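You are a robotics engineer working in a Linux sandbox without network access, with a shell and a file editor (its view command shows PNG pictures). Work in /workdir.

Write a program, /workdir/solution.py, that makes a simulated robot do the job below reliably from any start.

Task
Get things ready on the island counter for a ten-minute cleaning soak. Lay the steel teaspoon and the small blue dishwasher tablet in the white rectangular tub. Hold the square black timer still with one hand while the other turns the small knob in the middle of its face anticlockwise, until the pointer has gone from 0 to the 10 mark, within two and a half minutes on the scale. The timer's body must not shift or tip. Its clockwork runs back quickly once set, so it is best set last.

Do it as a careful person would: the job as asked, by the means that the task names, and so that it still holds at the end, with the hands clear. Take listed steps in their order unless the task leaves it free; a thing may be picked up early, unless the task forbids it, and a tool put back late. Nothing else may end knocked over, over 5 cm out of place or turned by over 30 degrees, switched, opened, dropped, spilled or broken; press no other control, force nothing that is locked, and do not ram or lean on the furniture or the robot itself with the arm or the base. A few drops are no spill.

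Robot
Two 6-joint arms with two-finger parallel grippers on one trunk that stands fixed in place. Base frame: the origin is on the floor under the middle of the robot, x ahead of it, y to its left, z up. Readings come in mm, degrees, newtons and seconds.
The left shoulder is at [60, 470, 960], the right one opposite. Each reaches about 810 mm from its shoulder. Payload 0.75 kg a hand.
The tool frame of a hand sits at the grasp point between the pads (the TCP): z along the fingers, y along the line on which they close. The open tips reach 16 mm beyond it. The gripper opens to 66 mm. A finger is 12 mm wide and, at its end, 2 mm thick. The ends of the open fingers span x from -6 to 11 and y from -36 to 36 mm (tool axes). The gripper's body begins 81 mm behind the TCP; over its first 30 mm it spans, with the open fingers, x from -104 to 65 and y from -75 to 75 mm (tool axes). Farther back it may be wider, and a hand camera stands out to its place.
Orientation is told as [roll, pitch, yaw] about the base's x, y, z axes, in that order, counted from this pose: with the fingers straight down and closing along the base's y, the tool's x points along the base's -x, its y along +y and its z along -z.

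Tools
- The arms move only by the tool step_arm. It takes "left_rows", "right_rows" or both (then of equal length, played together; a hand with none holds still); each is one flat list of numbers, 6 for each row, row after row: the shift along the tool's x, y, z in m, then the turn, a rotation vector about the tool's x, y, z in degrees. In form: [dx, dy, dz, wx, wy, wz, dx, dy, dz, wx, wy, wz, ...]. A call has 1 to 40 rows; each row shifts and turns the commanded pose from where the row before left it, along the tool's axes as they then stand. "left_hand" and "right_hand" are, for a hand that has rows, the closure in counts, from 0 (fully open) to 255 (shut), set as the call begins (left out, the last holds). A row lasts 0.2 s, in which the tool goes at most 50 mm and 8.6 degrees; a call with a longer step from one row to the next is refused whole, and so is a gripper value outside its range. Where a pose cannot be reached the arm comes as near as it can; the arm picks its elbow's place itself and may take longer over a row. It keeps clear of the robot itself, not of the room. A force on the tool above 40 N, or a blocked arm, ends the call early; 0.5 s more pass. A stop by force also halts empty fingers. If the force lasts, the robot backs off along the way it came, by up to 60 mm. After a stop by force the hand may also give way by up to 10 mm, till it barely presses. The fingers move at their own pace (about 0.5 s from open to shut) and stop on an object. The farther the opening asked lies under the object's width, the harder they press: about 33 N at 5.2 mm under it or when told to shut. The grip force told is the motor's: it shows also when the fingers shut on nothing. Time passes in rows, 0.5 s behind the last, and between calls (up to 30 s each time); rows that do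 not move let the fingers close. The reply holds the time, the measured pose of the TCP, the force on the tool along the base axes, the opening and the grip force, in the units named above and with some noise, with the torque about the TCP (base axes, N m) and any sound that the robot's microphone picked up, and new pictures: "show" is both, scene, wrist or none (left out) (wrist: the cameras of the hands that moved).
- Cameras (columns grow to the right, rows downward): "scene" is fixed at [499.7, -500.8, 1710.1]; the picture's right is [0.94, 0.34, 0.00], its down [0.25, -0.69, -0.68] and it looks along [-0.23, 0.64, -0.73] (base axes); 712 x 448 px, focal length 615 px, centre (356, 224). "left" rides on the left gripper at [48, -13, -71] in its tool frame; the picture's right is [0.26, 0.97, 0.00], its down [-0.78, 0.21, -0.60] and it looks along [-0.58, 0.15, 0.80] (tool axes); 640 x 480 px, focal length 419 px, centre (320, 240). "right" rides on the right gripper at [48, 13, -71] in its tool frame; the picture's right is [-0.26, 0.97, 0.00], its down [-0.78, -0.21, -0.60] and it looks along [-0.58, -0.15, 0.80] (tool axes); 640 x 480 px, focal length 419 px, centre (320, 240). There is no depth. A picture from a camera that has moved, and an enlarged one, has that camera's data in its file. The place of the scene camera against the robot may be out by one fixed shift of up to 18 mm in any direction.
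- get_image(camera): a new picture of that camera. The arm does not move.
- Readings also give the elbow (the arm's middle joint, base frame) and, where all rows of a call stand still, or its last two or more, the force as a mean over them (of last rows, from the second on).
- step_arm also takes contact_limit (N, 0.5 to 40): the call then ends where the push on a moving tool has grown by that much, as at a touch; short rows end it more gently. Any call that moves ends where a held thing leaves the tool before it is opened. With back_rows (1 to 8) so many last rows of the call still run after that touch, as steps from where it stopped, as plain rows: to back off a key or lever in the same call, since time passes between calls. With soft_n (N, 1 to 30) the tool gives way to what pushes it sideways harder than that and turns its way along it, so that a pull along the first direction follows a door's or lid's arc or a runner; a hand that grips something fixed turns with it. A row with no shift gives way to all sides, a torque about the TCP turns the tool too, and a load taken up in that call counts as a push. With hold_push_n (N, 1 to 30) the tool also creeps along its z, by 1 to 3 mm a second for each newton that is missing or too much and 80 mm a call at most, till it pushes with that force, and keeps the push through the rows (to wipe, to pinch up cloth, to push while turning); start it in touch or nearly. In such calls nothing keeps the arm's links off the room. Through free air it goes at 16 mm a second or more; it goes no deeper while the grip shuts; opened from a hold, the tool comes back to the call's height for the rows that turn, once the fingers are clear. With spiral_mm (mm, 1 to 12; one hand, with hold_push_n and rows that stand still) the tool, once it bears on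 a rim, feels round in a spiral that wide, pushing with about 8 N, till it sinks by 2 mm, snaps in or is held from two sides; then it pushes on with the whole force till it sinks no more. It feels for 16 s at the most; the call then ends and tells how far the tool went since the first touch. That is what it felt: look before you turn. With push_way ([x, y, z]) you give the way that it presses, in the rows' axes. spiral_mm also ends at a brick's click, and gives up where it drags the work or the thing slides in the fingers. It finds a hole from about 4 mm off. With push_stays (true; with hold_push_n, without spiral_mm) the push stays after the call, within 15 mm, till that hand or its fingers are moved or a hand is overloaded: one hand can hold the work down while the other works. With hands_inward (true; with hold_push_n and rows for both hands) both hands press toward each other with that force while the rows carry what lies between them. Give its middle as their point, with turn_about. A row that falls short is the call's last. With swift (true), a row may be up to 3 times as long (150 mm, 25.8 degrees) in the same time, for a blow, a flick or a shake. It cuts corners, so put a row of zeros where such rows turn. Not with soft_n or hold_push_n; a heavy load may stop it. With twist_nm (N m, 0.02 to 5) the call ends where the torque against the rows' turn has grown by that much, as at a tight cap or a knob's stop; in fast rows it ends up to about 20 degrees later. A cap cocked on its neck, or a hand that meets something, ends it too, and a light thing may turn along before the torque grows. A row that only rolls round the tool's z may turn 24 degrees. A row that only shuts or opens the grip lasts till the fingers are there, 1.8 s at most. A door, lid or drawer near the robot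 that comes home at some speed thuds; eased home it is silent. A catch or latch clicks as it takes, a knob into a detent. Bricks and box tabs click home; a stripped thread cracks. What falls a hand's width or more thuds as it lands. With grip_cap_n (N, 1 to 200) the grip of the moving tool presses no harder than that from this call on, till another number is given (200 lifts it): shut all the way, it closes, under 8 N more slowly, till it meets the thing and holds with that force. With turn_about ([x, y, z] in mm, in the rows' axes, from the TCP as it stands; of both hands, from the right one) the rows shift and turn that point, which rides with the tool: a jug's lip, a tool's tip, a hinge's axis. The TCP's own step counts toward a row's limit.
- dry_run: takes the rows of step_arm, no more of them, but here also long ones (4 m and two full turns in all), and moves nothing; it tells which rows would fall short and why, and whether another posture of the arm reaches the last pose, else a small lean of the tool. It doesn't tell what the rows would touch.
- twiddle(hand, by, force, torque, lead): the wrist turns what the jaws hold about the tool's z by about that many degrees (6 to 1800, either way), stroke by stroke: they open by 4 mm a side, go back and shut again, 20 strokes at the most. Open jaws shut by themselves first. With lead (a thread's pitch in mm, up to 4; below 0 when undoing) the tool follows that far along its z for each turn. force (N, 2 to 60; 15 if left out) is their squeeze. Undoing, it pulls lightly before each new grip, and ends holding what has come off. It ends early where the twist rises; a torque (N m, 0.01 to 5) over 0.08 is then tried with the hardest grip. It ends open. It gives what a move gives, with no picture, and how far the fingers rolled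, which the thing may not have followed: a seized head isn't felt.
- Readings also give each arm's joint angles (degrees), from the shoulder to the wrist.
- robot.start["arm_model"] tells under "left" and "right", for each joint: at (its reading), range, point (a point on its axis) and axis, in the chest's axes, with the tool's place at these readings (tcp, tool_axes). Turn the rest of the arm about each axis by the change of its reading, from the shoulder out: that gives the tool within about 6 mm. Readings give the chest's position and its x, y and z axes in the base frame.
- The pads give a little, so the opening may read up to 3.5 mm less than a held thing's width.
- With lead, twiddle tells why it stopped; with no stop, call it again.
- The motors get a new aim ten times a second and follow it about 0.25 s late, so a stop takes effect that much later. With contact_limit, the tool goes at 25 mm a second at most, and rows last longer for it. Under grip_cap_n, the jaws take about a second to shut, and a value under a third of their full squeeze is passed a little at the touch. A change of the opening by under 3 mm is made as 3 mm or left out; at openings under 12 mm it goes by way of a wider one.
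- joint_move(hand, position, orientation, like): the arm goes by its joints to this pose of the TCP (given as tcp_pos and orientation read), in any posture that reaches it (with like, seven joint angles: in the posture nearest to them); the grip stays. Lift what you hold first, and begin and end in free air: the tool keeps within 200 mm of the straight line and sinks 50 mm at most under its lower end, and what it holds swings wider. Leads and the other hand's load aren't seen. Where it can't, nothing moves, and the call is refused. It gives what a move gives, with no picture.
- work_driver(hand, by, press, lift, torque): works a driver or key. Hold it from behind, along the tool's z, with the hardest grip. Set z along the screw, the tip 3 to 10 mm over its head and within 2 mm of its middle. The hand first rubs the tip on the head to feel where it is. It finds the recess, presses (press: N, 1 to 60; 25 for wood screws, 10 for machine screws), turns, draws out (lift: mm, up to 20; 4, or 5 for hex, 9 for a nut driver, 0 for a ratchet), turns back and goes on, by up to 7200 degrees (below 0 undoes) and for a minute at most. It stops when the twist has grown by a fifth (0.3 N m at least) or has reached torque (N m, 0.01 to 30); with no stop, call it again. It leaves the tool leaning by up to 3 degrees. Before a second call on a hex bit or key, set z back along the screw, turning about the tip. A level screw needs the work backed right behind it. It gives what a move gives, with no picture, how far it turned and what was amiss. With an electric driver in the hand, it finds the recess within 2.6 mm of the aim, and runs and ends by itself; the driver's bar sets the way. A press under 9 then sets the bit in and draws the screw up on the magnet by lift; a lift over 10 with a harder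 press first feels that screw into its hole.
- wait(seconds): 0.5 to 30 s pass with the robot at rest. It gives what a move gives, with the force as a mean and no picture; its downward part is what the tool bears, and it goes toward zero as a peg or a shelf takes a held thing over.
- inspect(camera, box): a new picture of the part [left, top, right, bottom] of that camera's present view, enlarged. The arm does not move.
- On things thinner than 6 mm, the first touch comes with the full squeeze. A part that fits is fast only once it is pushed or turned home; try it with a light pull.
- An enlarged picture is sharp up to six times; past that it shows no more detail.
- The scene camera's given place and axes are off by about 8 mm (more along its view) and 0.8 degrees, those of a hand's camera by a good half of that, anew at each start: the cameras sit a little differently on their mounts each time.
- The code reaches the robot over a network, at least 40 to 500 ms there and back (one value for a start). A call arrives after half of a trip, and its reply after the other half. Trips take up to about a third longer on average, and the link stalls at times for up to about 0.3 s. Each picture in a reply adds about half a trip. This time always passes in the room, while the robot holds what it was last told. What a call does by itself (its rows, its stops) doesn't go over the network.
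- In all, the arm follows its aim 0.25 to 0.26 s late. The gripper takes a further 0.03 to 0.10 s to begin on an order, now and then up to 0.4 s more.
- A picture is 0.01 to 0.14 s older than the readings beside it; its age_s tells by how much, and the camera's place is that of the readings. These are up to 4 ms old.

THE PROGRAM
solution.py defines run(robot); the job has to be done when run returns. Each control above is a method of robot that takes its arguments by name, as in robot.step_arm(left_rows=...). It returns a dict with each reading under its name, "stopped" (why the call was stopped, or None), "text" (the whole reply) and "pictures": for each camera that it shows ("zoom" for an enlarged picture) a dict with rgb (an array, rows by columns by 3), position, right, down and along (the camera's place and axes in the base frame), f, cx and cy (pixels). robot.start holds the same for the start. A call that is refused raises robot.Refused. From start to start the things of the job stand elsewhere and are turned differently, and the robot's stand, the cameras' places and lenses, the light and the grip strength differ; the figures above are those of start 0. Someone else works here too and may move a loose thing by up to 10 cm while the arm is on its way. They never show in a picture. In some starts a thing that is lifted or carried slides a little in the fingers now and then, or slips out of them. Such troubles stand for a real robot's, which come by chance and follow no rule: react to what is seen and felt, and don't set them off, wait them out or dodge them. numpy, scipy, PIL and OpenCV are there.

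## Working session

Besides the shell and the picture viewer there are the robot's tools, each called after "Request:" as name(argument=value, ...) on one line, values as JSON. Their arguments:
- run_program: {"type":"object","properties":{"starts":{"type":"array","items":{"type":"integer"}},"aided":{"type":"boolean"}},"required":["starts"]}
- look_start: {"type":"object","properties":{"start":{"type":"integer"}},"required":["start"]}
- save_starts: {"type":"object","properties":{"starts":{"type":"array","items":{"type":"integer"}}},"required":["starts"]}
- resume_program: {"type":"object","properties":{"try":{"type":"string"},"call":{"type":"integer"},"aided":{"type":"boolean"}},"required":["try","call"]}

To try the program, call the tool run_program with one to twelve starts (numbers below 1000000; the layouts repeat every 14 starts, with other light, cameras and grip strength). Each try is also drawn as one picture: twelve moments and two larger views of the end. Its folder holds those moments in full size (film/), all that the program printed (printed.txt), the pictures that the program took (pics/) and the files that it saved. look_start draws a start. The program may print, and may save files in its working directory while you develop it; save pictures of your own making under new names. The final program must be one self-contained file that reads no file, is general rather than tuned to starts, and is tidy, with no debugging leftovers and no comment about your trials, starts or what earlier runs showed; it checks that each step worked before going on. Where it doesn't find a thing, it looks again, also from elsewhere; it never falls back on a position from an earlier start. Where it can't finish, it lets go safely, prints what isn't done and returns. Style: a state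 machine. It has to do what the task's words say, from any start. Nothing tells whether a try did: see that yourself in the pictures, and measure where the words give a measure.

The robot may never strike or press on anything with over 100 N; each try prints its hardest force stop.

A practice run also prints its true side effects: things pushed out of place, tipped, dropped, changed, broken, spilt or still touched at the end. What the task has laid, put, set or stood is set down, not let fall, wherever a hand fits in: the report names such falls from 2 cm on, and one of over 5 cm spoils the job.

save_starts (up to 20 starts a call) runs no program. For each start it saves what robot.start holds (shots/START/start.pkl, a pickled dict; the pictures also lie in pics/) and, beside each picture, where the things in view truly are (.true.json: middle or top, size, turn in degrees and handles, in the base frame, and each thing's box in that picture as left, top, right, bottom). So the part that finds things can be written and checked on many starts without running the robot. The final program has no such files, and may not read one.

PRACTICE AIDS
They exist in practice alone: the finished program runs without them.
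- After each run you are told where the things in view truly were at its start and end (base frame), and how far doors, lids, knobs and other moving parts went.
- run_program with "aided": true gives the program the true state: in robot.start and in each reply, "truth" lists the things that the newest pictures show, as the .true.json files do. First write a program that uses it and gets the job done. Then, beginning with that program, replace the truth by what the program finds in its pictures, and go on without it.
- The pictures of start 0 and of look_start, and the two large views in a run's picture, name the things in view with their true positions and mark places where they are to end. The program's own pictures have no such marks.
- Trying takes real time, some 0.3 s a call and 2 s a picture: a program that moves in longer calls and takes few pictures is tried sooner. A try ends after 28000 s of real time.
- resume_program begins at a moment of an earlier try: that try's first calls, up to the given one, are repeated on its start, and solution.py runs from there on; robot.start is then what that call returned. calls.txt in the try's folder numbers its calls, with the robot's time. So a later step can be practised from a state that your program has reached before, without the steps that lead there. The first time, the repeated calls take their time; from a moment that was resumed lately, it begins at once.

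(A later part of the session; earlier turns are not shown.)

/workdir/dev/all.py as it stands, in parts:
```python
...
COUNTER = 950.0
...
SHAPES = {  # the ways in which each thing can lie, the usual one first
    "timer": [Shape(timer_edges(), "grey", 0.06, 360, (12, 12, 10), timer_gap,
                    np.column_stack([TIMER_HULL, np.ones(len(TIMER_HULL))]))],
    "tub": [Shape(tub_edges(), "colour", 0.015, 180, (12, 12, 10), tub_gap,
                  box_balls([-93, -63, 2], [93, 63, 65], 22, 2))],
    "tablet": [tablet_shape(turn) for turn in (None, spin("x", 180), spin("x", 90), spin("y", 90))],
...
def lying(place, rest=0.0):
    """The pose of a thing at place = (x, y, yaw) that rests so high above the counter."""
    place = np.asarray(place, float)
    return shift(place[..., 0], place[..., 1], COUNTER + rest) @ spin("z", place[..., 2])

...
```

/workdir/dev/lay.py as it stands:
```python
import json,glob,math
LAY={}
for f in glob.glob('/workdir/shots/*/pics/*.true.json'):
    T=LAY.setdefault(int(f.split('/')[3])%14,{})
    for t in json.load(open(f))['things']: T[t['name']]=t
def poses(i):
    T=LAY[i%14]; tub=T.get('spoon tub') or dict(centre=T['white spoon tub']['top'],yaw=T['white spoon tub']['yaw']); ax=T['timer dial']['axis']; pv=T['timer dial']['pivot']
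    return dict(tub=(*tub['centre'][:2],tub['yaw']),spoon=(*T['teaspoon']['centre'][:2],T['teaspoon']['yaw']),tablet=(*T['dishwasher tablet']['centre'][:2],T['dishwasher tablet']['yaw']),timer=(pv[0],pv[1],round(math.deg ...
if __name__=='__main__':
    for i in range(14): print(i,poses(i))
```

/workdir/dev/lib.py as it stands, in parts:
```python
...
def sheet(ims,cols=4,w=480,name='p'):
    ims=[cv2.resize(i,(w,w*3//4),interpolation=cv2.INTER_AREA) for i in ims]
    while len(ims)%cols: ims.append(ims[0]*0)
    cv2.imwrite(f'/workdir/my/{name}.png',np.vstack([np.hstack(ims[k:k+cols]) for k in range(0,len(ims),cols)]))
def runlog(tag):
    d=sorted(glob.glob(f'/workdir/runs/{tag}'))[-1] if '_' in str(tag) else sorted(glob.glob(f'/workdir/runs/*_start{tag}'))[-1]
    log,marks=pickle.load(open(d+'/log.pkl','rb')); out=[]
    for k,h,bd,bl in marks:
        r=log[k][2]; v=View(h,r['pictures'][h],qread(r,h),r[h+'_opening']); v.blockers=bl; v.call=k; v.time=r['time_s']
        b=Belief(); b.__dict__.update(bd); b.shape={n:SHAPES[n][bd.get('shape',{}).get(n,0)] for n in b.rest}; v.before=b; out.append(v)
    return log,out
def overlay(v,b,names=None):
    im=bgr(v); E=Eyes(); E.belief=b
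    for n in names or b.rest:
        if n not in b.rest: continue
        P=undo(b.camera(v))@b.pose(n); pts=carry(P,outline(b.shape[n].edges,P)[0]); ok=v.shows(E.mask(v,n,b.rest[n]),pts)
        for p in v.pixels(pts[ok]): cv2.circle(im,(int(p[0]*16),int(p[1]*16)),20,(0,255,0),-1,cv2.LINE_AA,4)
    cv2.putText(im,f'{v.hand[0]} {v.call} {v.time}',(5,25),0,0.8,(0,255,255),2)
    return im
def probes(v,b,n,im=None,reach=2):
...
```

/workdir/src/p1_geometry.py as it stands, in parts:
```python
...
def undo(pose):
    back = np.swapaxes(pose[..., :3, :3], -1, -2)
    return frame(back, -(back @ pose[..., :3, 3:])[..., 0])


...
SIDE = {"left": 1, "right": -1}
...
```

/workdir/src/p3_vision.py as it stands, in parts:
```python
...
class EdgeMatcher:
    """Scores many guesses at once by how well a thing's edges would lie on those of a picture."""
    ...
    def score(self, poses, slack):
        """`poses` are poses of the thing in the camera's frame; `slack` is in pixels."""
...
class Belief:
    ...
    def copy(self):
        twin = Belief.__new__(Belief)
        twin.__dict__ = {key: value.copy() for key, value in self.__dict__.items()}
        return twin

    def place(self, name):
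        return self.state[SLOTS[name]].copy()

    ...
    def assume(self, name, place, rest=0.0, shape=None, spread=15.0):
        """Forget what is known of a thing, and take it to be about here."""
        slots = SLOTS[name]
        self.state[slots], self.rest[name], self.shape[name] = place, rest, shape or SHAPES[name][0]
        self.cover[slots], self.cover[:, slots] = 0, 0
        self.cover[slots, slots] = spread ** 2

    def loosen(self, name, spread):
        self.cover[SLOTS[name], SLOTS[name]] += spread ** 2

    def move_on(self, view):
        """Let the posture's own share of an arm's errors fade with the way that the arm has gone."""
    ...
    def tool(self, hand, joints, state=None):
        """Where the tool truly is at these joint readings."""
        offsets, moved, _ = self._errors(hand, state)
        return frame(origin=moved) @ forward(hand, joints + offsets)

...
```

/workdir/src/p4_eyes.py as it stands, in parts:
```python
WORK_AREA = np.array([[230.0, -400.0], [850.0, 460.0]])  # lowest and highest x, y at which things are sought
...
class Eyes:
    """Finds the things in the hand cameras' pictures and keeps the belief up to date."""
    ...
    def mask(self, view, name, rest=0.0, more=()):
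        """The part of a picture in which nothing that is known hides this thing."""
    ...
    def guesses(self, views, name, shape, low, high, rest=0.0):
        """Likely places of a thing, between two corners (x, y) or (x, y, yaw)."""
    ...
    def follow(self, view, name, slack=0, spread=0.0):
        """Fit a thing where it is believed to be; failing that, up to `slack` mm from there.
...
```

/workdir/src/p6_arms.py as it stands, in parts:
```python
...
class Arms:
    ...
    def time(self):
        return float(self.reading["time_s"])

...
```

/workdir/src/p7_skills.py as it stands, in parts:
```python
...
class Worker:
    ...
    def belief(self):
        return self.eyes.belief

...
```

```bash
cd /workdir && cat runs/014_start17/trace.txt; echo; cat runs/014_start14/trace.txt
```

```text
   5.4 #4 take_stock stock 
  59.6 #23 plan_transfer spoon 
  59.6 #23 approach tub  plan l 6.7 [  1.9  -0.2   0.2 -54.2  -0.8   0.4   0.   15.7   1.1   0.4]
     look l 30.1 tub:73/78*[ 1.2 -1.3  0.5]
  82.4 #25 slide_tub tub 
     entered [-2.   0.9 -1.9] dz 2.7
     grip 3.4
  94.6 #30 seek tub ['tub']
     look l 65.9 tub:200/201*[-1.1 -1.4  0.5] spoon:36/41*[1.  2.  0.1]
     found tub [574.9  74.8   0.3] 0.0 0 moved [-1.1 -1.4  0.5]
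 103.7 #33 plan_transfer spoon 
 103.7 #33 approach spoon  plan l 2.8 [ -0.2   2.8  30.2  -2.5  -0.    0.2  -0.1  -0.1 200.    2.4  -0.4   0.8   0.    9.2]
     look l 30.1 spoon:66/67*[-2.   0.3  0.2]
 109.8 #35 pick spoon 
     entered [ 0.2 -0.  -1.9] dz 1.7
     grip 6.1
 117.3 #38 carry_over spoon 
     look l 6.1 tub:34/34*[ 0.1  0.3 -0.1]
 123.3 #40 lay spoon  plan l 1.8 [ -0.2   2.8  30.2  -2.5  -0.    0.2  -0.1  -0.1 200.    2.4  -0.4   0.8   0.    9.2]
     entered [ 0.5 -0.1 -1.8] dz 1.8
 130.1 #43 seek spoon ['spoon']
     look l 65.8 tub:105/117*[0.2 0.2 0. ]
     found spoon [568.4  70.2 341.6] 4.0 0 moved [183.7  12.3 323. ]
 143.9 #47 plan_transfer tablet 
 143.9 #47 approach tablet  plan r 2.8 [  -0.     1.3   19.3    0.2   -0.1   -1.7   -0.4    0.1 -200.     0.4    2.5    0.     0.2    6.7]
     look r 52.0 timer:0/9 tablet:56/56*[-0.2 -1.6  0.1]
 175.3 #50 pick tablet 
     entered [ 0.2 -0.6 -0. ] dz 0.1
     grip 35.5
 182.5 #53 carry_over tablet 
     look r 35.5 
 187.1 #55 lay tablet  plan r 2.5 [  -0.     1.3   19.3    0.2   -0.1   -1.7   -0.4    0.1 -200.     0.4    2.5    0.     0.2    6.7]
     entered [-0.9 -0.1 -1.5] dz 1.0
 194.2 #58 seek tablet ['tablet']
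     look r 65.6 timer:54/60*[-0.8  0.9  0.5] tub:126/131*[ 0.4 -1.9 -0.1] spoon:48/55*[-0.1 -2.  -0.5]
     found tablet [400.5  31.1 126.3] 0 1 moved [-17.  138.3  38.2]
 208.2 #62 plan_transfer tablet 
 208.2 #62 approach tablet  plan l 9.7 [  0.1   2.3 -22.3  -3.2   0.2  -4.5  -0.8  -0.7  28.3 -14.6   2.8   3.4   0.1   8.6]
     look l 51.8 timer:76/76*[ 0.4 -0.  -0.3] tub:44/44*[-0.4  0.2  0.3] tablet:55/76
 223.9 #65 seek tablet ['tablet']
     look l 65.8 timer:25/25*[-0.1  0.5 -0.2] tub:34/34*[ 0.   0.7 -0.2] tablet:60/66*[ 0.1  1.5 -0.5]
     found tablet [400.4  32.5 125.9] 0 1 moved [ 0.1  1.5 -0.5]
 232.0 #68 plan_transfer tablet 
 232.0 #68 approach tablet  plan l 12.3 [ -0.1   2.4 -19.5   0.5   0.2  -2.5  -0.6  -0.6  22.  -13.6  -4.1   8.7   0.3   4. ]
     look l 51.8 timer:70/70*[0.2 0.1 0.2] tub:54/54*[-0.4 -0.   0.2] tablet:54/75
 243.1 #70 pick tablet 
     entered [-2.1 -0.9 -1.3] dz 1.9
     grip 25.6
 250.8 #73 carry_over tablet 
     look l 25.6 timer:0/11 tub:43/43*[0.1 0.1 0.3] spoon:19/19
 255.4 #75 lay tablet  plan l 12.3 [ -0.1   2.4 -19.5   0.5   0.2  -2.5  -0.6  -0.6  22.  -13.6  -4.1   8.7   0.3   4. ]
     entered [-0.6  0.3 -2. ] dz 2.0
 262.1 #78 seek tablet ['tablet']
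     look l 65.6 timer:20/20 tub:99/111*[ 0.1  0.2 -0.4] spoon:67/72*[0.3 1.  0.8]
     found tablet [525.   42.9 131.4] 4.0 0 moved [124.7  10.5   5.5]
 270.4 #81 plan_return tub 
 270.4 #81 approach tub  plan l 3.5 [ 1.1 -0.1  1.2 54.   0.8  0.   0.5 -3.4  3.1 -1.6]
     look l 29.6 tub:131/134*[-0.4  0.6  0.1] spoon:22/22
 285.5 #84 slide_tub tub 
     entered [ 2.6 -0.5  0.6] dz 1.7
     grip 3.4
 297.3 #89 seek tub ['tub', 'spoon', 'tablet']
     look l 65.9 tub:160/193*[ 1.1 -1.5  0.3]
     found tub [629.8  17.4  -2.1] 0.0 0 moved [ 1.1 -1.5  0.3]
 311.6 #93 seek tub ['spoon', 'tablet']
     look l 65.9 timer:25/25*[ 0.1 -0.6 -0.4] tub:141/159*[ 0.   1.1 -0. ]
     found tablet [578.2 -11.4 128.7] 4.0 0 moved [ 53.7 -55.   -2.7]
 315.1 #95 seek tub ['spoon']
     look l 65.9 tub:167/194*[-0.1  0.2  0. ] tablet:45/45*[ 0.2 -0.5  0.1]
     found spoon [624.   13.  339.3] 4.0 0 moved [ 56.  -57.1  -2.6]
 319.4 #97 plan_timer timer 
 319.4 #97 seek timer ['timer']
     look l 65.9 timer:216/234*[0.3 0.3 0.3] tub:105/107*[ 0.3 -0.3 -0.2] tablet:29/29*[-0.2 -0.   0. ] spoon:37/44*[-0.3  0.1 -0.2]
     found timer [ 500.2 -158.6  178.5] 0.0 0 moved [0.3 0.3 0.3]
 324.0 #99 plan_timer timer 
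 324.0 #99 hold_timer timer  plan r 2.1 [103.9   0. ] hold 1.7 [90.1 -7.7  0.1  1.3  0.1] 72
     look r 45.6 timer:90/100*[-0.2 -0.8 -0.2]
     look l 65.9 timer:46/46*[-0.6  0.9  0.5] tub:26/27
     entered [-2.  -0.6 -0.7] dz 2.1
     grip 45.0
 352.6 #109 turn_knob timer 
     look r 45.6 timer:80/86*[-0.4  0.   0.5]
     pointer -0.0
     entered [ 0.4 -0.7 -1. ] dz -0.2
     grip 23.0
 368.0 #116 check_pointer timer 
     look r 46.1 timer:59/66*[-0.4  0.1  0.1]
     pointer 63.0
 368.9 #117 let_go timer 
     look r 46.1 timer:77/84*[ 0.1 -0.3 -0.2] tub:34/38*[-0.1  0.1 -0. ]
     pointer 58.5
 373.2 #120 finish timer 

   5.7 #4 take_stock stock 
  59.1 #23 plan_transfer spoon 
  59.1 #23 approach spoon  plan l 1.3 [-0.3  0.1 -3.2 -4.4  0.2 -5.1  0.   0.  59.1 -1.1  1.   0.6  0.2 23.3]
     look l 30.0 tub:54/56*[0.1 0.7 0. ] spoon:32/33*[-0.7 -0.4 -0. ]
  78.0 #25 pick spoon 
     entered [ 1.1 -0.3  0.1] dz -0.2
     grip 6.3
  84.9 #28 carry_over spoon 
     look l 6.3 tub:32/32*[-0.   0.2 -0.1]
  91.3 #30 lay spoon  plan l 1.0 [-0.3  0.1 -3.2 -4.4  0.2 -5.1  0.   0.  59.1 -1.1  1.   0.6  0.2 23.3]
     entered [-0.   0.8 -1.9] dz 1.8
  99.1 #33 seek spoon ['spoon']
     look l 65.9 timer:0/10 tub:96/96*[-0.7 -0.1  0.1] tablet:53/53*[ 0.9  1.3 -0.1]
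     found spoon [488.8 121.9  20.7] 4.0 0 moved [161.4   0.3  -6.4]
 105.2 #36 plan_transfer tablet 
 105.2 #36 approach tablet  plan l 6.1 [ -0.1   0.7  -5.4   1.9   0.1   5.5   0.7  -0.6 -80.4  17.1  -3.8   0.    0.4   2.2]
     look l 52.1 tablet:56/56*[-1.6  0.1  0.3]
 121.8 #39 pick tablet 
     entered [-0.3  0.2 -0.3] dz 0.4
     grip 25.6
 129.3 #42 carry_over tablet 
     look l 25.6 timer:25/26*[ 0.1 -0.   0.1] tub:21/21 spoon:35/35*[ 0.  -0.1  0.2]
 135.2 #44 lay tablet  plan l 5.5 [ -0.1   0.7  -5.4   1.9   0.1   5.5   0.7  -0.6 -80.4  17.1  -3.8   0.    0.4   2.2]
     entered [0.3 0.1 1.4] dz -1.3
 141.9 #47 seek tablet ['tablet']
     look l 65.5 tub:72/72*[-0.3  0.6  0. ] spoon:65/70*[-0.3  0.5 -0.3]
     found tablet [536.8  89.4  60. ] 4.0 1 moved [ 198.1   56.2 -117.2]
 151.9 #50 plan_timer timer 
 151.9 #50 seek timer ['timer']
     look l 65.5 timer:208/234*[ 0.   0.3 -0.1] tub:42/43*[-0.4 -0.7 -0.1] tablet:14/17
     found timer [452.6 -94.4 183.2] 0.0 0 moved [ 0.   0.3 -0.1]
 156.7 #52 plan_timer timer 
 156.7 #52 hold_timer timer  plan r 2.0 [103.5   0. ] hold 1.7 [70.2 -6.5 -0.1  1.2  1.7] 72
     look r 46.0 timer:89/97*[-0.1 -0.3 -0.2]
     look l 65.5 timer:70/75*[-0.2  0.  -0.6]
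     entered [ 0.5 -0.6  0.4] dz -0.6
     grip 45.1
 182.9 #61 turn_knob timer 
     look r 46.0 timer:80/91*[-0.4 -0.   0.7]
     pointer 0.2
     entered [-1.3 -0.9 -1.1] dz 1.4
     grip 23.1
 195.9 #67 check_pointer timer 
     look r 46.2 timer:51/57*[-0.4  0.1  0.1]
     pointer 63.2
 196.8 #68 let_go timer 
     look r 46.2 timer:69/77*[-0.  -0.  -0.1]
     pointer 58.7
 201.0 #71 finish timer 
```

```bash
cd /workdir/dev && export OMP_NUM_THREADS=1 OPENBLAS_NUM_THREADS=1 && cat > t6.py <<'E'
from lib import *
log,V=runlog('014_start18')
print([(i,v.call,v.hand) for i,v in enumerate(V)])
ims=[]
for i,v in enumerate(V):
    if v.call in (75,76,77,95,96):
        ims+= [probes(v,v.before,'timer'),probes(v,V[i+1].before,'timer')]
log,V=runlog('014_start15')
print([(i,v.call,v.hand) for i,v in enumerate(V)])
for i,v in enumerate(V):
    if v.call in (88,100,103,102,112,115,114,129,132):
        ims+= [overlay(v,v.before,['timer'])]
sheet(ims,4)
E
python t6.py
```

```text
[(0, 5, 'right'), (1, 8, 'right'), (2, 10, 'right'), (3, 12, 'right'), (4, 15, 'left'), (5, 18, 'left'), (6, 20, 'left'), (7, 22, 'left'), (8, 25, 'right'), (9, 28, 'right'), (10, 30, 'right'), (11, 32, 'right'), (12, 35, 'left'), (13, 38, 'left'), (14, 40, 'left'), (15, 42, 'left'), (16, 44, 'left'), (17, 49, 'left'), (18, 55, 'left'), (19, 57, 'left'), (20, 62, 'left'), (21, 68, 'left'), (22, 71, 'left'), (23, 74, 'right'), (24, 75, 'left'), (25, 84, 'right'), (26, 86, 'right'), (27, 89, 'left'), (28, 91, 'left'), (29, 94, 'right'), (30, 95, 'left'), (31, 98, 'right'), (32, 105, 'right'), (33, 108, 'right')]
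[(0, 5, 'right'), (1, 8, 'right'), (2, 10, 'right'), (3, 12, 'right'), (4, 15, 'left'), (5, 18, 'left'), (6, 20, 'left'), (7, 22, 'left'), (8, 24, 'left'), (9, 32, 'left'), (10, 35, 'left'), (11, 41, 'left'), (12, 47, 'left'), (13, 50, 'left'), (14, 55, 'left'), (15, 61, 'left'), (16, 63, 'left'), (17, 71, 'left'), (18, 74, 'left'), (19, 76, 'left'), (20, 79, 'left'), (21, 83, 'left'), (22, 84, 'right'), (23, 88, 'left'), (24, 94, 'left'), (25, 100, 'left'), (26, 103, 'left'), (27, 105, 'left'), (28, 112, 'left'), (29, 115, 'left'), (30, 117, 'left'), (31, 123, 'left'), (32, 129, 'left'), (33, 132, 'left'), (34, 135, 'left')]
```

View /workdir/my/p.png

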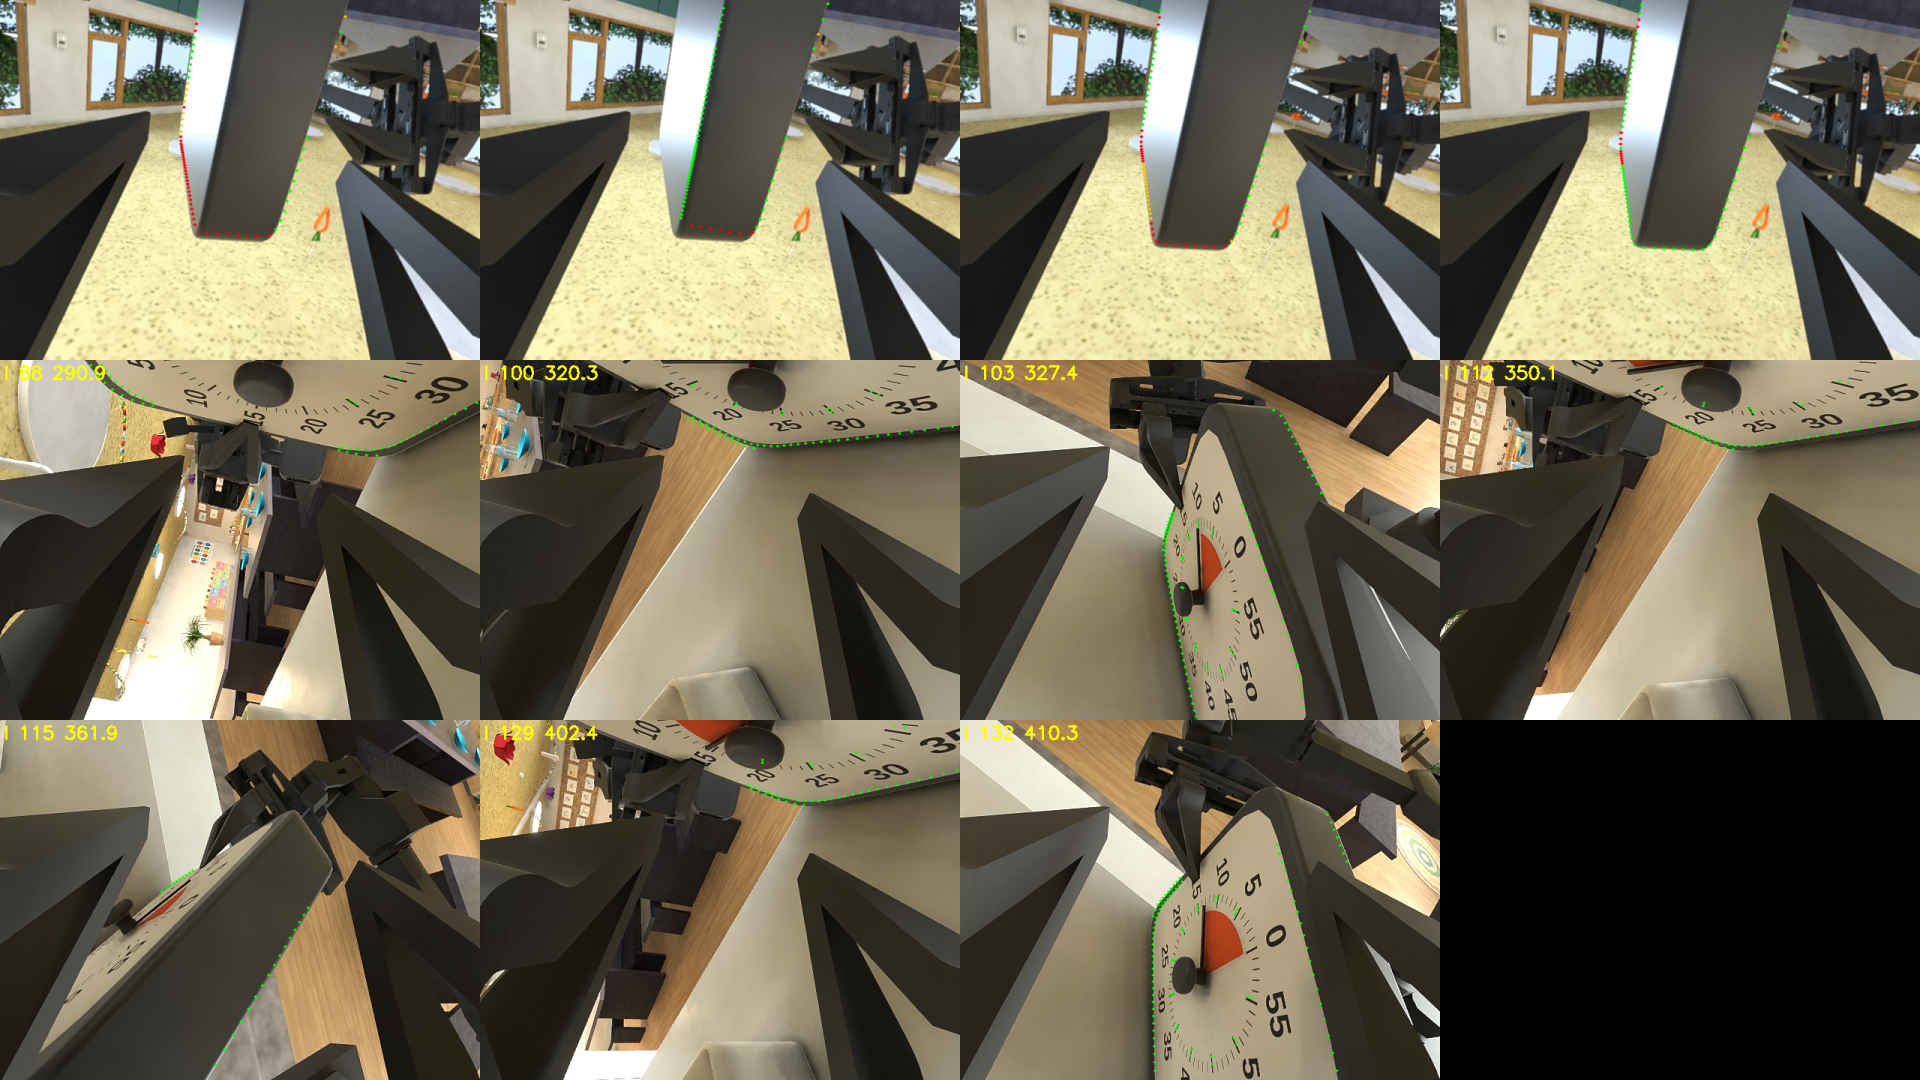

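```bash
cd /workdir/dev && export OMP_NUM_THREADS=1 OPENBLAS_NUM_THREADS=1 && cat > t6.py <<'E'
from lib import *
log,V=runlog('014_start15')
for k in range(85,137):
    n,a,r=log[k]
    print(k,n,{x:(len(y)//6 if 'rows' in x else y) for x,y in a.items()},r['time_s'],round(r['time_s']-log[k-1][2]['time_s'],1),np.array(r['left_ft_force']),np.array(r['right_ft_force']))
log,V=runlog('014_start18')
v=V[24]; E=Eyes(); E.belief=v.before.copy(); E.belief.move_on(v); E.belief.loosen('timer',.5)
f=E.follow(v,'timer'); print(f.hits,f.probes,f.surprise,f.belief.place('timer')-v.before.place('timer'), (undo(v.before.tool('left',v.joints))@f.belief.tool('left',v.joints))[:3,3])
ims=[probes(v,f.belief,'timer')]
b=V[16].before
ims+=[overlay(v,b,['spoon']) for v in V[:8]]
sheet(ims,3,640)
E
python t6.py
```

```text
85 step_arm {'right_rows': 10} 285.7 2.9 [ 5.4 -2.7 -1.7] [ 0.7 -1.2 -1.3]
86 step_arm {'right_rows': 5} 287.4 1.7 [ 4.5 -2.9 -1.7] [10.1  3.5  0.9]
87 step_arm {'right_rows': 1, 'grip_cap_n': 12, 'right_hand': 255} 290.0 2.6 [ 4.  -1.8 -1.5] [4.8 1.3 0.5]
88 step_arm {'left_rows': 1, 'show': 'wrist'} 290.9 0.9 [ 4.2 -3.  -1.2] [5.  1.6 0.7]
89 step_arm {'left_rows': 9} 293.7 2.8 [-9.   7.5 -2.9] [ 4.9  0.8 -0.2]
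90 step_arm {'left_rows': 1, 'grip_cap_n': 26, 'left_hand': 255} 295.4 1.7 [-8.2  7.8 -0.7] [ 3.7  1.  -1. ]
91 step_arm {'left_rows': 19} 300.0 4.6 [ 5.5 -5.3  0.4] [12.2  2.   2.3]
92 step_arm {'left_rows': 1, 'grip_cap_n': 200.0, 'left_hand': 77} 301.1 1.1 [10.1 -9.8  1.2] [12.4  1.9  1.2]
93 step_arm {'left_rows': 18} 305.4 4.3 [-3.5  3.7 -2.6] [ 8.  -0.1  1.7]
94 step_arm {'left_rows': 1, 'show': 'wrist'} 306.4 1.0 [-8.1  6.5 -3. ] [8.7 1.4 1.3]
95 step_arm {'left_rows': 6} 309.7 3.3 [ 0.8 -1.1 -2. ] [5.1 0.6 0.6]
96 step_arm {'left_rows': 1, 'grip_cap_n': 26, 'left_hand': 255} 311.4 1.7 [-3.6  2.9 -0.1] [ 5.9 -0.3  0.8]
97 step_arm {'left_rows': 18} 315.8 4.4 [-8.9  9.3 -6.4] [-8.9 -3.5  0.1]
98 step_arm {'left_rows': 1, 'grip_cap_n': 200.0, 'left_hand': 77} 317.0 1.2 [-7.1  6.4 -5. ] [-7.5 -1.8  0.9]
99 step_arm {'left_rows': 8} 319.4 2.4 [-1.4  0.7 -1.1] [-5.  -3.5  0.5]
100 step_arm {'left_rows': 1, 'show': 'wrist'} 320.3 0.9 [-1.2  1.6 -1.6] [-5.1 -3.1 -0.4]
101 step_arm {'left_rows': 17} 325.1 4.8 [ 2.8 -1.7  0.7] [ 1.1 -0.3  0.3]
102 step_arm {'left_rows': 1, 'grip_cap_n': 200.0, 'left_hand': 0} 326.3 1.2 [ 9.7 -8.6  7.9] [ 3.4 -0.7 -0.4]
103 step_arm {'left_rows': 1, 'show': 'wrist'} 327.4 1.1 [-0.7  1.5 -2.4] [ 2.1  0.4 -0.7]
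104 step_arm {'left_rows': 24, 'left_hand': 77} 333.6 6.2 [ 2.6 -1.2 -1.7] [ 1.6 -0.9  0.1]
105 step_arm {'left_rows': 1, 'show': 'wrist'} 334.6 1.0 [ 2.4 -1.6 -2.3] [ 1.2 -0.4 -0.1]
106 step_arm {'left_rows': 9} 338.9 4.3 [-9.1  8.4 -2.2] [ 0.5 -0.1  0.1]
107 step_arm {'left_rows': 5} 340.7 1.8 [ 7.5 -8.2 -0.6] [ 0.2 -0.2  0.5]
108 step_arm {'left_rows': 1, 'grip_cap_n': 26, 'left_hand': 255} 342.2 1.5 [ 7.  -5.7  0.2] [0.3 0.8 0.1]
109 step_arm {'left_rows': 15} 345.9 3.7 [ 6.9 -6.8  0.9] [ 2.1 -0.1 -0.6]
110 step_arm {'left_rows': 1, 'grip_cap_n': 200.0, 'left_hand': 77} 347.1 1.2 [ 7.7 -7.3 -0.8] [ 2.7 -0.9  0.6]
111 step_arm {'left_rows': 7} 349.2 2.1 [ 14.  -10.3   2.8] [ 2.4 -0.6  0.3]
112 step_arm {'left_rows': 1, 'show': 'wrist'} 350.1 0.9 [13.2 -9.3  2.5] [ 1.  -0.3  0.3]
113 step_arm {'left_rows': 40} 359.8 9.7 [ 1.5 -4.7  2.1] [ 1.2 -1.   0.4]
114 step_arm {'left_rows': 1, 'grip_cap_n': 200.0, 'left_hand': 0} 361.0 1.2 [-0.6  2.9 -2.7] [1.1 0.7 0. ]
115 step_arm {'left_rows': 1, 'show': 'wrist'} 361.9 0.9 [-0.5  1.7 -3.2] [ 1.2 -1.3 -0.5]
116 step_arm {'left_rows': 40, 'left_hand': 77} 371.7 9.8 [ 4.5 -3.5 -0.7] [ 1.1 -1.6 -0.4]
117 step_arm {'left_rows': 1, 'show': 'wrist'} 372.7 1.0 [ 3.2 -3.2 -0.5] [ 0.9 -0.2 -0.6]
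118 step_arm {'left_rows': 9} 376.8 4.1 [ 4.8 -1.7 -1.6] [ 1.1 -0.8  0.1]
119 step_arm {'left_rows': 1, 'grip_cap_n': 26, 'left_hand': 255} 378.3 1.5 [ 0.2  0.7 -0.9] [ 0.1 -1.   0.1]
120 step_arm {'left_rows': 19} 382.9 4.6 [-11.1  10.6  -7.4] [4.9 0.  0.1]
121 step_arm {'left_rows': 1, 'grip_cap_n': 200.0, 'left_hand': 77} 384.0 1.1 [ 4.4 -3.3 -0.8] [ 4.3 -0.4 -0.8]
122 step_arm {'left_rows': 18} 388.4 4.4 [ 7.3 -5.7 -2. ] [ 2.4 -1.1  0. ]
123 step_arm {'left_rows': 1, 'show': 'wrist'} 389.4 1.0 [ 5.6 -5.  -2.6] [ 3.1 -0.8 -0.3]
124 step_arm {'left_rows': 7} 393.1 3.7 [ 0.9 -1.2 -1.4] [-11.   -3.2  -0.1]
125 step_arm {'left_rows': 1, 'grip_cap_n': 26, 'left_hand': 255} 394.7 1.6 [ 1.8 -1.3 -0.3] [-9.7 -2.5  0.1]
126 step_arm {'left_rows': 11} 398.2 3.5 [ 2.6 -3.4 -0.4] [-15.2  -5.   -0.8]
127 step_arm {'left_rows': 1, 'grip_cap_n': 200.0, 'left_hand': 77} 399.4 1.2 [ 0.6 -0.1 -2.2] [-17.8  -4.5   0.4]
128 step_arm {'left_rows': 7} 401.5 2.1 [ 1.6 -0.5 -1.4] [-14.2  -3.4   0.4]
129 step_arm {'left_rows': 1, 'show': 'wrist'} 402.4 0.9 [ 1.7 -0.7 -1.1] [-13.1  -3.8   0. ]
130 step_arm {'left_rows': 22} 408.2 5.8 [ 6.3 -5.2  1.8] [-7.4 -2.6  0.6]
131 step_arm {'left_rows': 1, 'grip_cap_n': 200.0, 'left_hand': 0} 409.3 1.1 [-3.8  2.9 -4.1] [-6.8 -1.5  0.6]
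132 step_arm {'left_rows': 1, 'show': 'wrist'} 410.3 1.0 [-2.6  2.2 -3.9] [-6.6 -2.  -0.8]
133 step_arm {'right_rows': 1, 'grip_cap_n': 200.0, 'right_hand': 0} 412.0 1.7 [-2.5  1.8 -2.9] [-2.5 -1.8 -1.5]
134 step_arm {'right_rows': 8} 414.3 2.3 [-2.7  1.3 -3.2] [ 0.1  0.5 -1.4]
135 step_arm {'left_rows': 1, 'show': 'wrist'} 415.3 1.0 [-1.4  0.7 -2.7] [ 0.1 -0.4 -2.1]
136 wait {'seconds': 5.534361160517224} 421.7 6.4 [-0.6 -0.4 -1.5] [ 1.2 -0.2 -0.9]
44 70 3.6426759861625104 [-0.1  0.7  0.1] [1.5 0.4 1.4]
```

View /workdir/my/p.png

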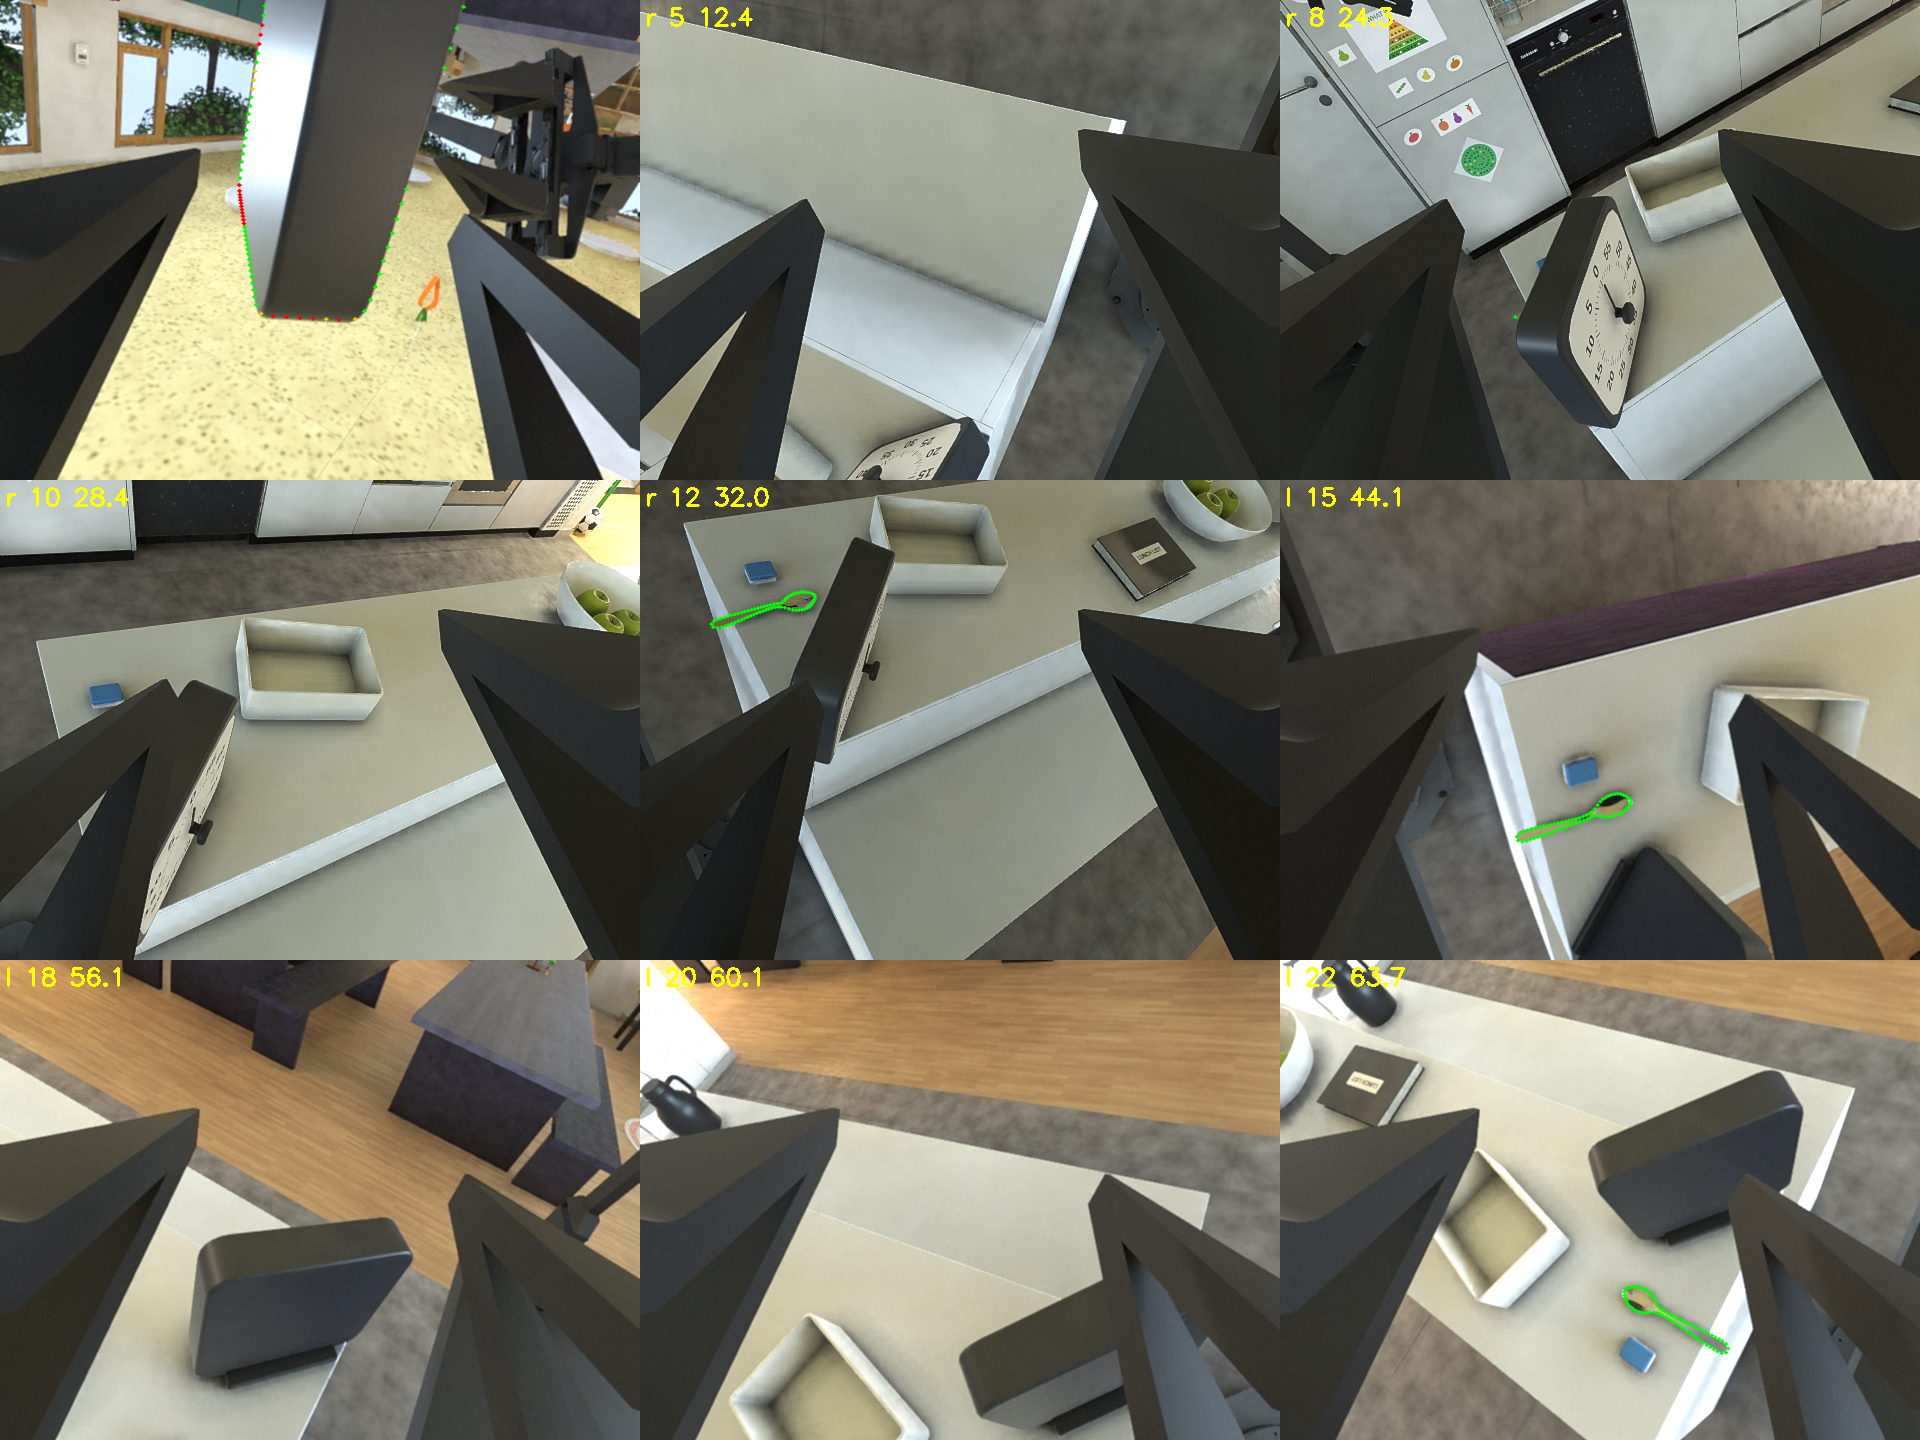

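```bash
cd /workdir/dev && export OMP_NUM_THREADS=1 OPENBLAS_NUM_THREADS=1 && cat > t6.py <<'E'
from lib import *
log,V=runlog('014_start18')
views={h:[v for v in V[:8] if v.hand==h] for h in SIDE}; W=[views[hand][k] for k in (3, 2, 1, 0) for hand in SIDE]
E=Eyes(); E.belief=V[8].before.copy(); tr=V[16].before.place('spoon')
t=time.time()
for r in range(3): print(np.array(E.guesses(W,'spoon',SHAPES['spoon'][0],*WORK_AREA)),time.time()-t)
sc=[]
for view in W:
    camera = E.belief.camera(view); zoom = min(1.0, max(0.3, 1.3 * (camera[2, 3] - COUNTER) / view.focal))
    sc.append((EdgeMatcher(view, SHAPES['spoon'][0], E.mask(view, 'spoon', 0), zoom), undo(camera)))
g=np.array(E.guesses(W,'spoon',SHAPES['spoon'][0],*WORK_AREA))
for s in (7,4,2):
    print(s,np.array([m.score(b@lying(np.vstack([tr,g]),0),s) for m,b in sc]).T)
E.belief.assume('spoon',tr)
for v in W:
    E.belief.move_on(v); f=E.follow(v,'spoon'); print(f.hits,f.probes,f.surprise,f.merit)
E
python t6.py
```

```text
[[389.1 341.5 186.3]
 [404.7 349.  175.4]
 [420.1 349.6 174.7]] 3.2961647510528564
[[391.  342.  186. ]
 [424.  349.3 177. ]
 [406.  350.4 175.6]] 6.425017833709717
[[390.4 341.9 187. ]
 [423.4 349.3 176.2]] 9.452476978302002
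7 [[25.1 25.6  0.   0.   0.   0.  25.3  0. ]
 [ 9.8 26.8  0.  26.   0.  31.3 -0.1  0. ]
 [17.6 24.1  0.  23.3  0.  26.3 11.5  0. ]
 [17.6 23.5  0.  24.3  0.  22.6 10.6  0. ]]
4 [[24.8 24.3  0.   0.   0.   0.  24.8  0. ]
 [ 2.9 25.3  0.  24.2  0.  28.6 -6.2  0. ]
 [13.8 16.8  0.  16.8  0.  25.9  3.1  0. ]
 [13.1 17.6  0.  18.4  0.  22.3  2.8  0. ]]
2 [[23.8 23.3  0.   0.   0.   0.  24.5  0. ]
 [ 1.  19.9  0.  17.5  0.  25.3 -9.9  0. ]
 [10.2  6.9  0.   7.1  0.  23.1 -0.1  0. ]
 [ 9.3  8.6  0.   9.5  0.  20.  -1.   0. ]]
62 72 0.012174391674161464 11.59391280416292
61 72 0.9030470221957495 10.148476488902126
0 0 0.0 0.0
0 0 0.0 0.0
0 0 0.0 0.0
0 0 0.0 0.0
65 72 1.7799696278766064 13.710015186061698
0 0 0.0 0.0
```

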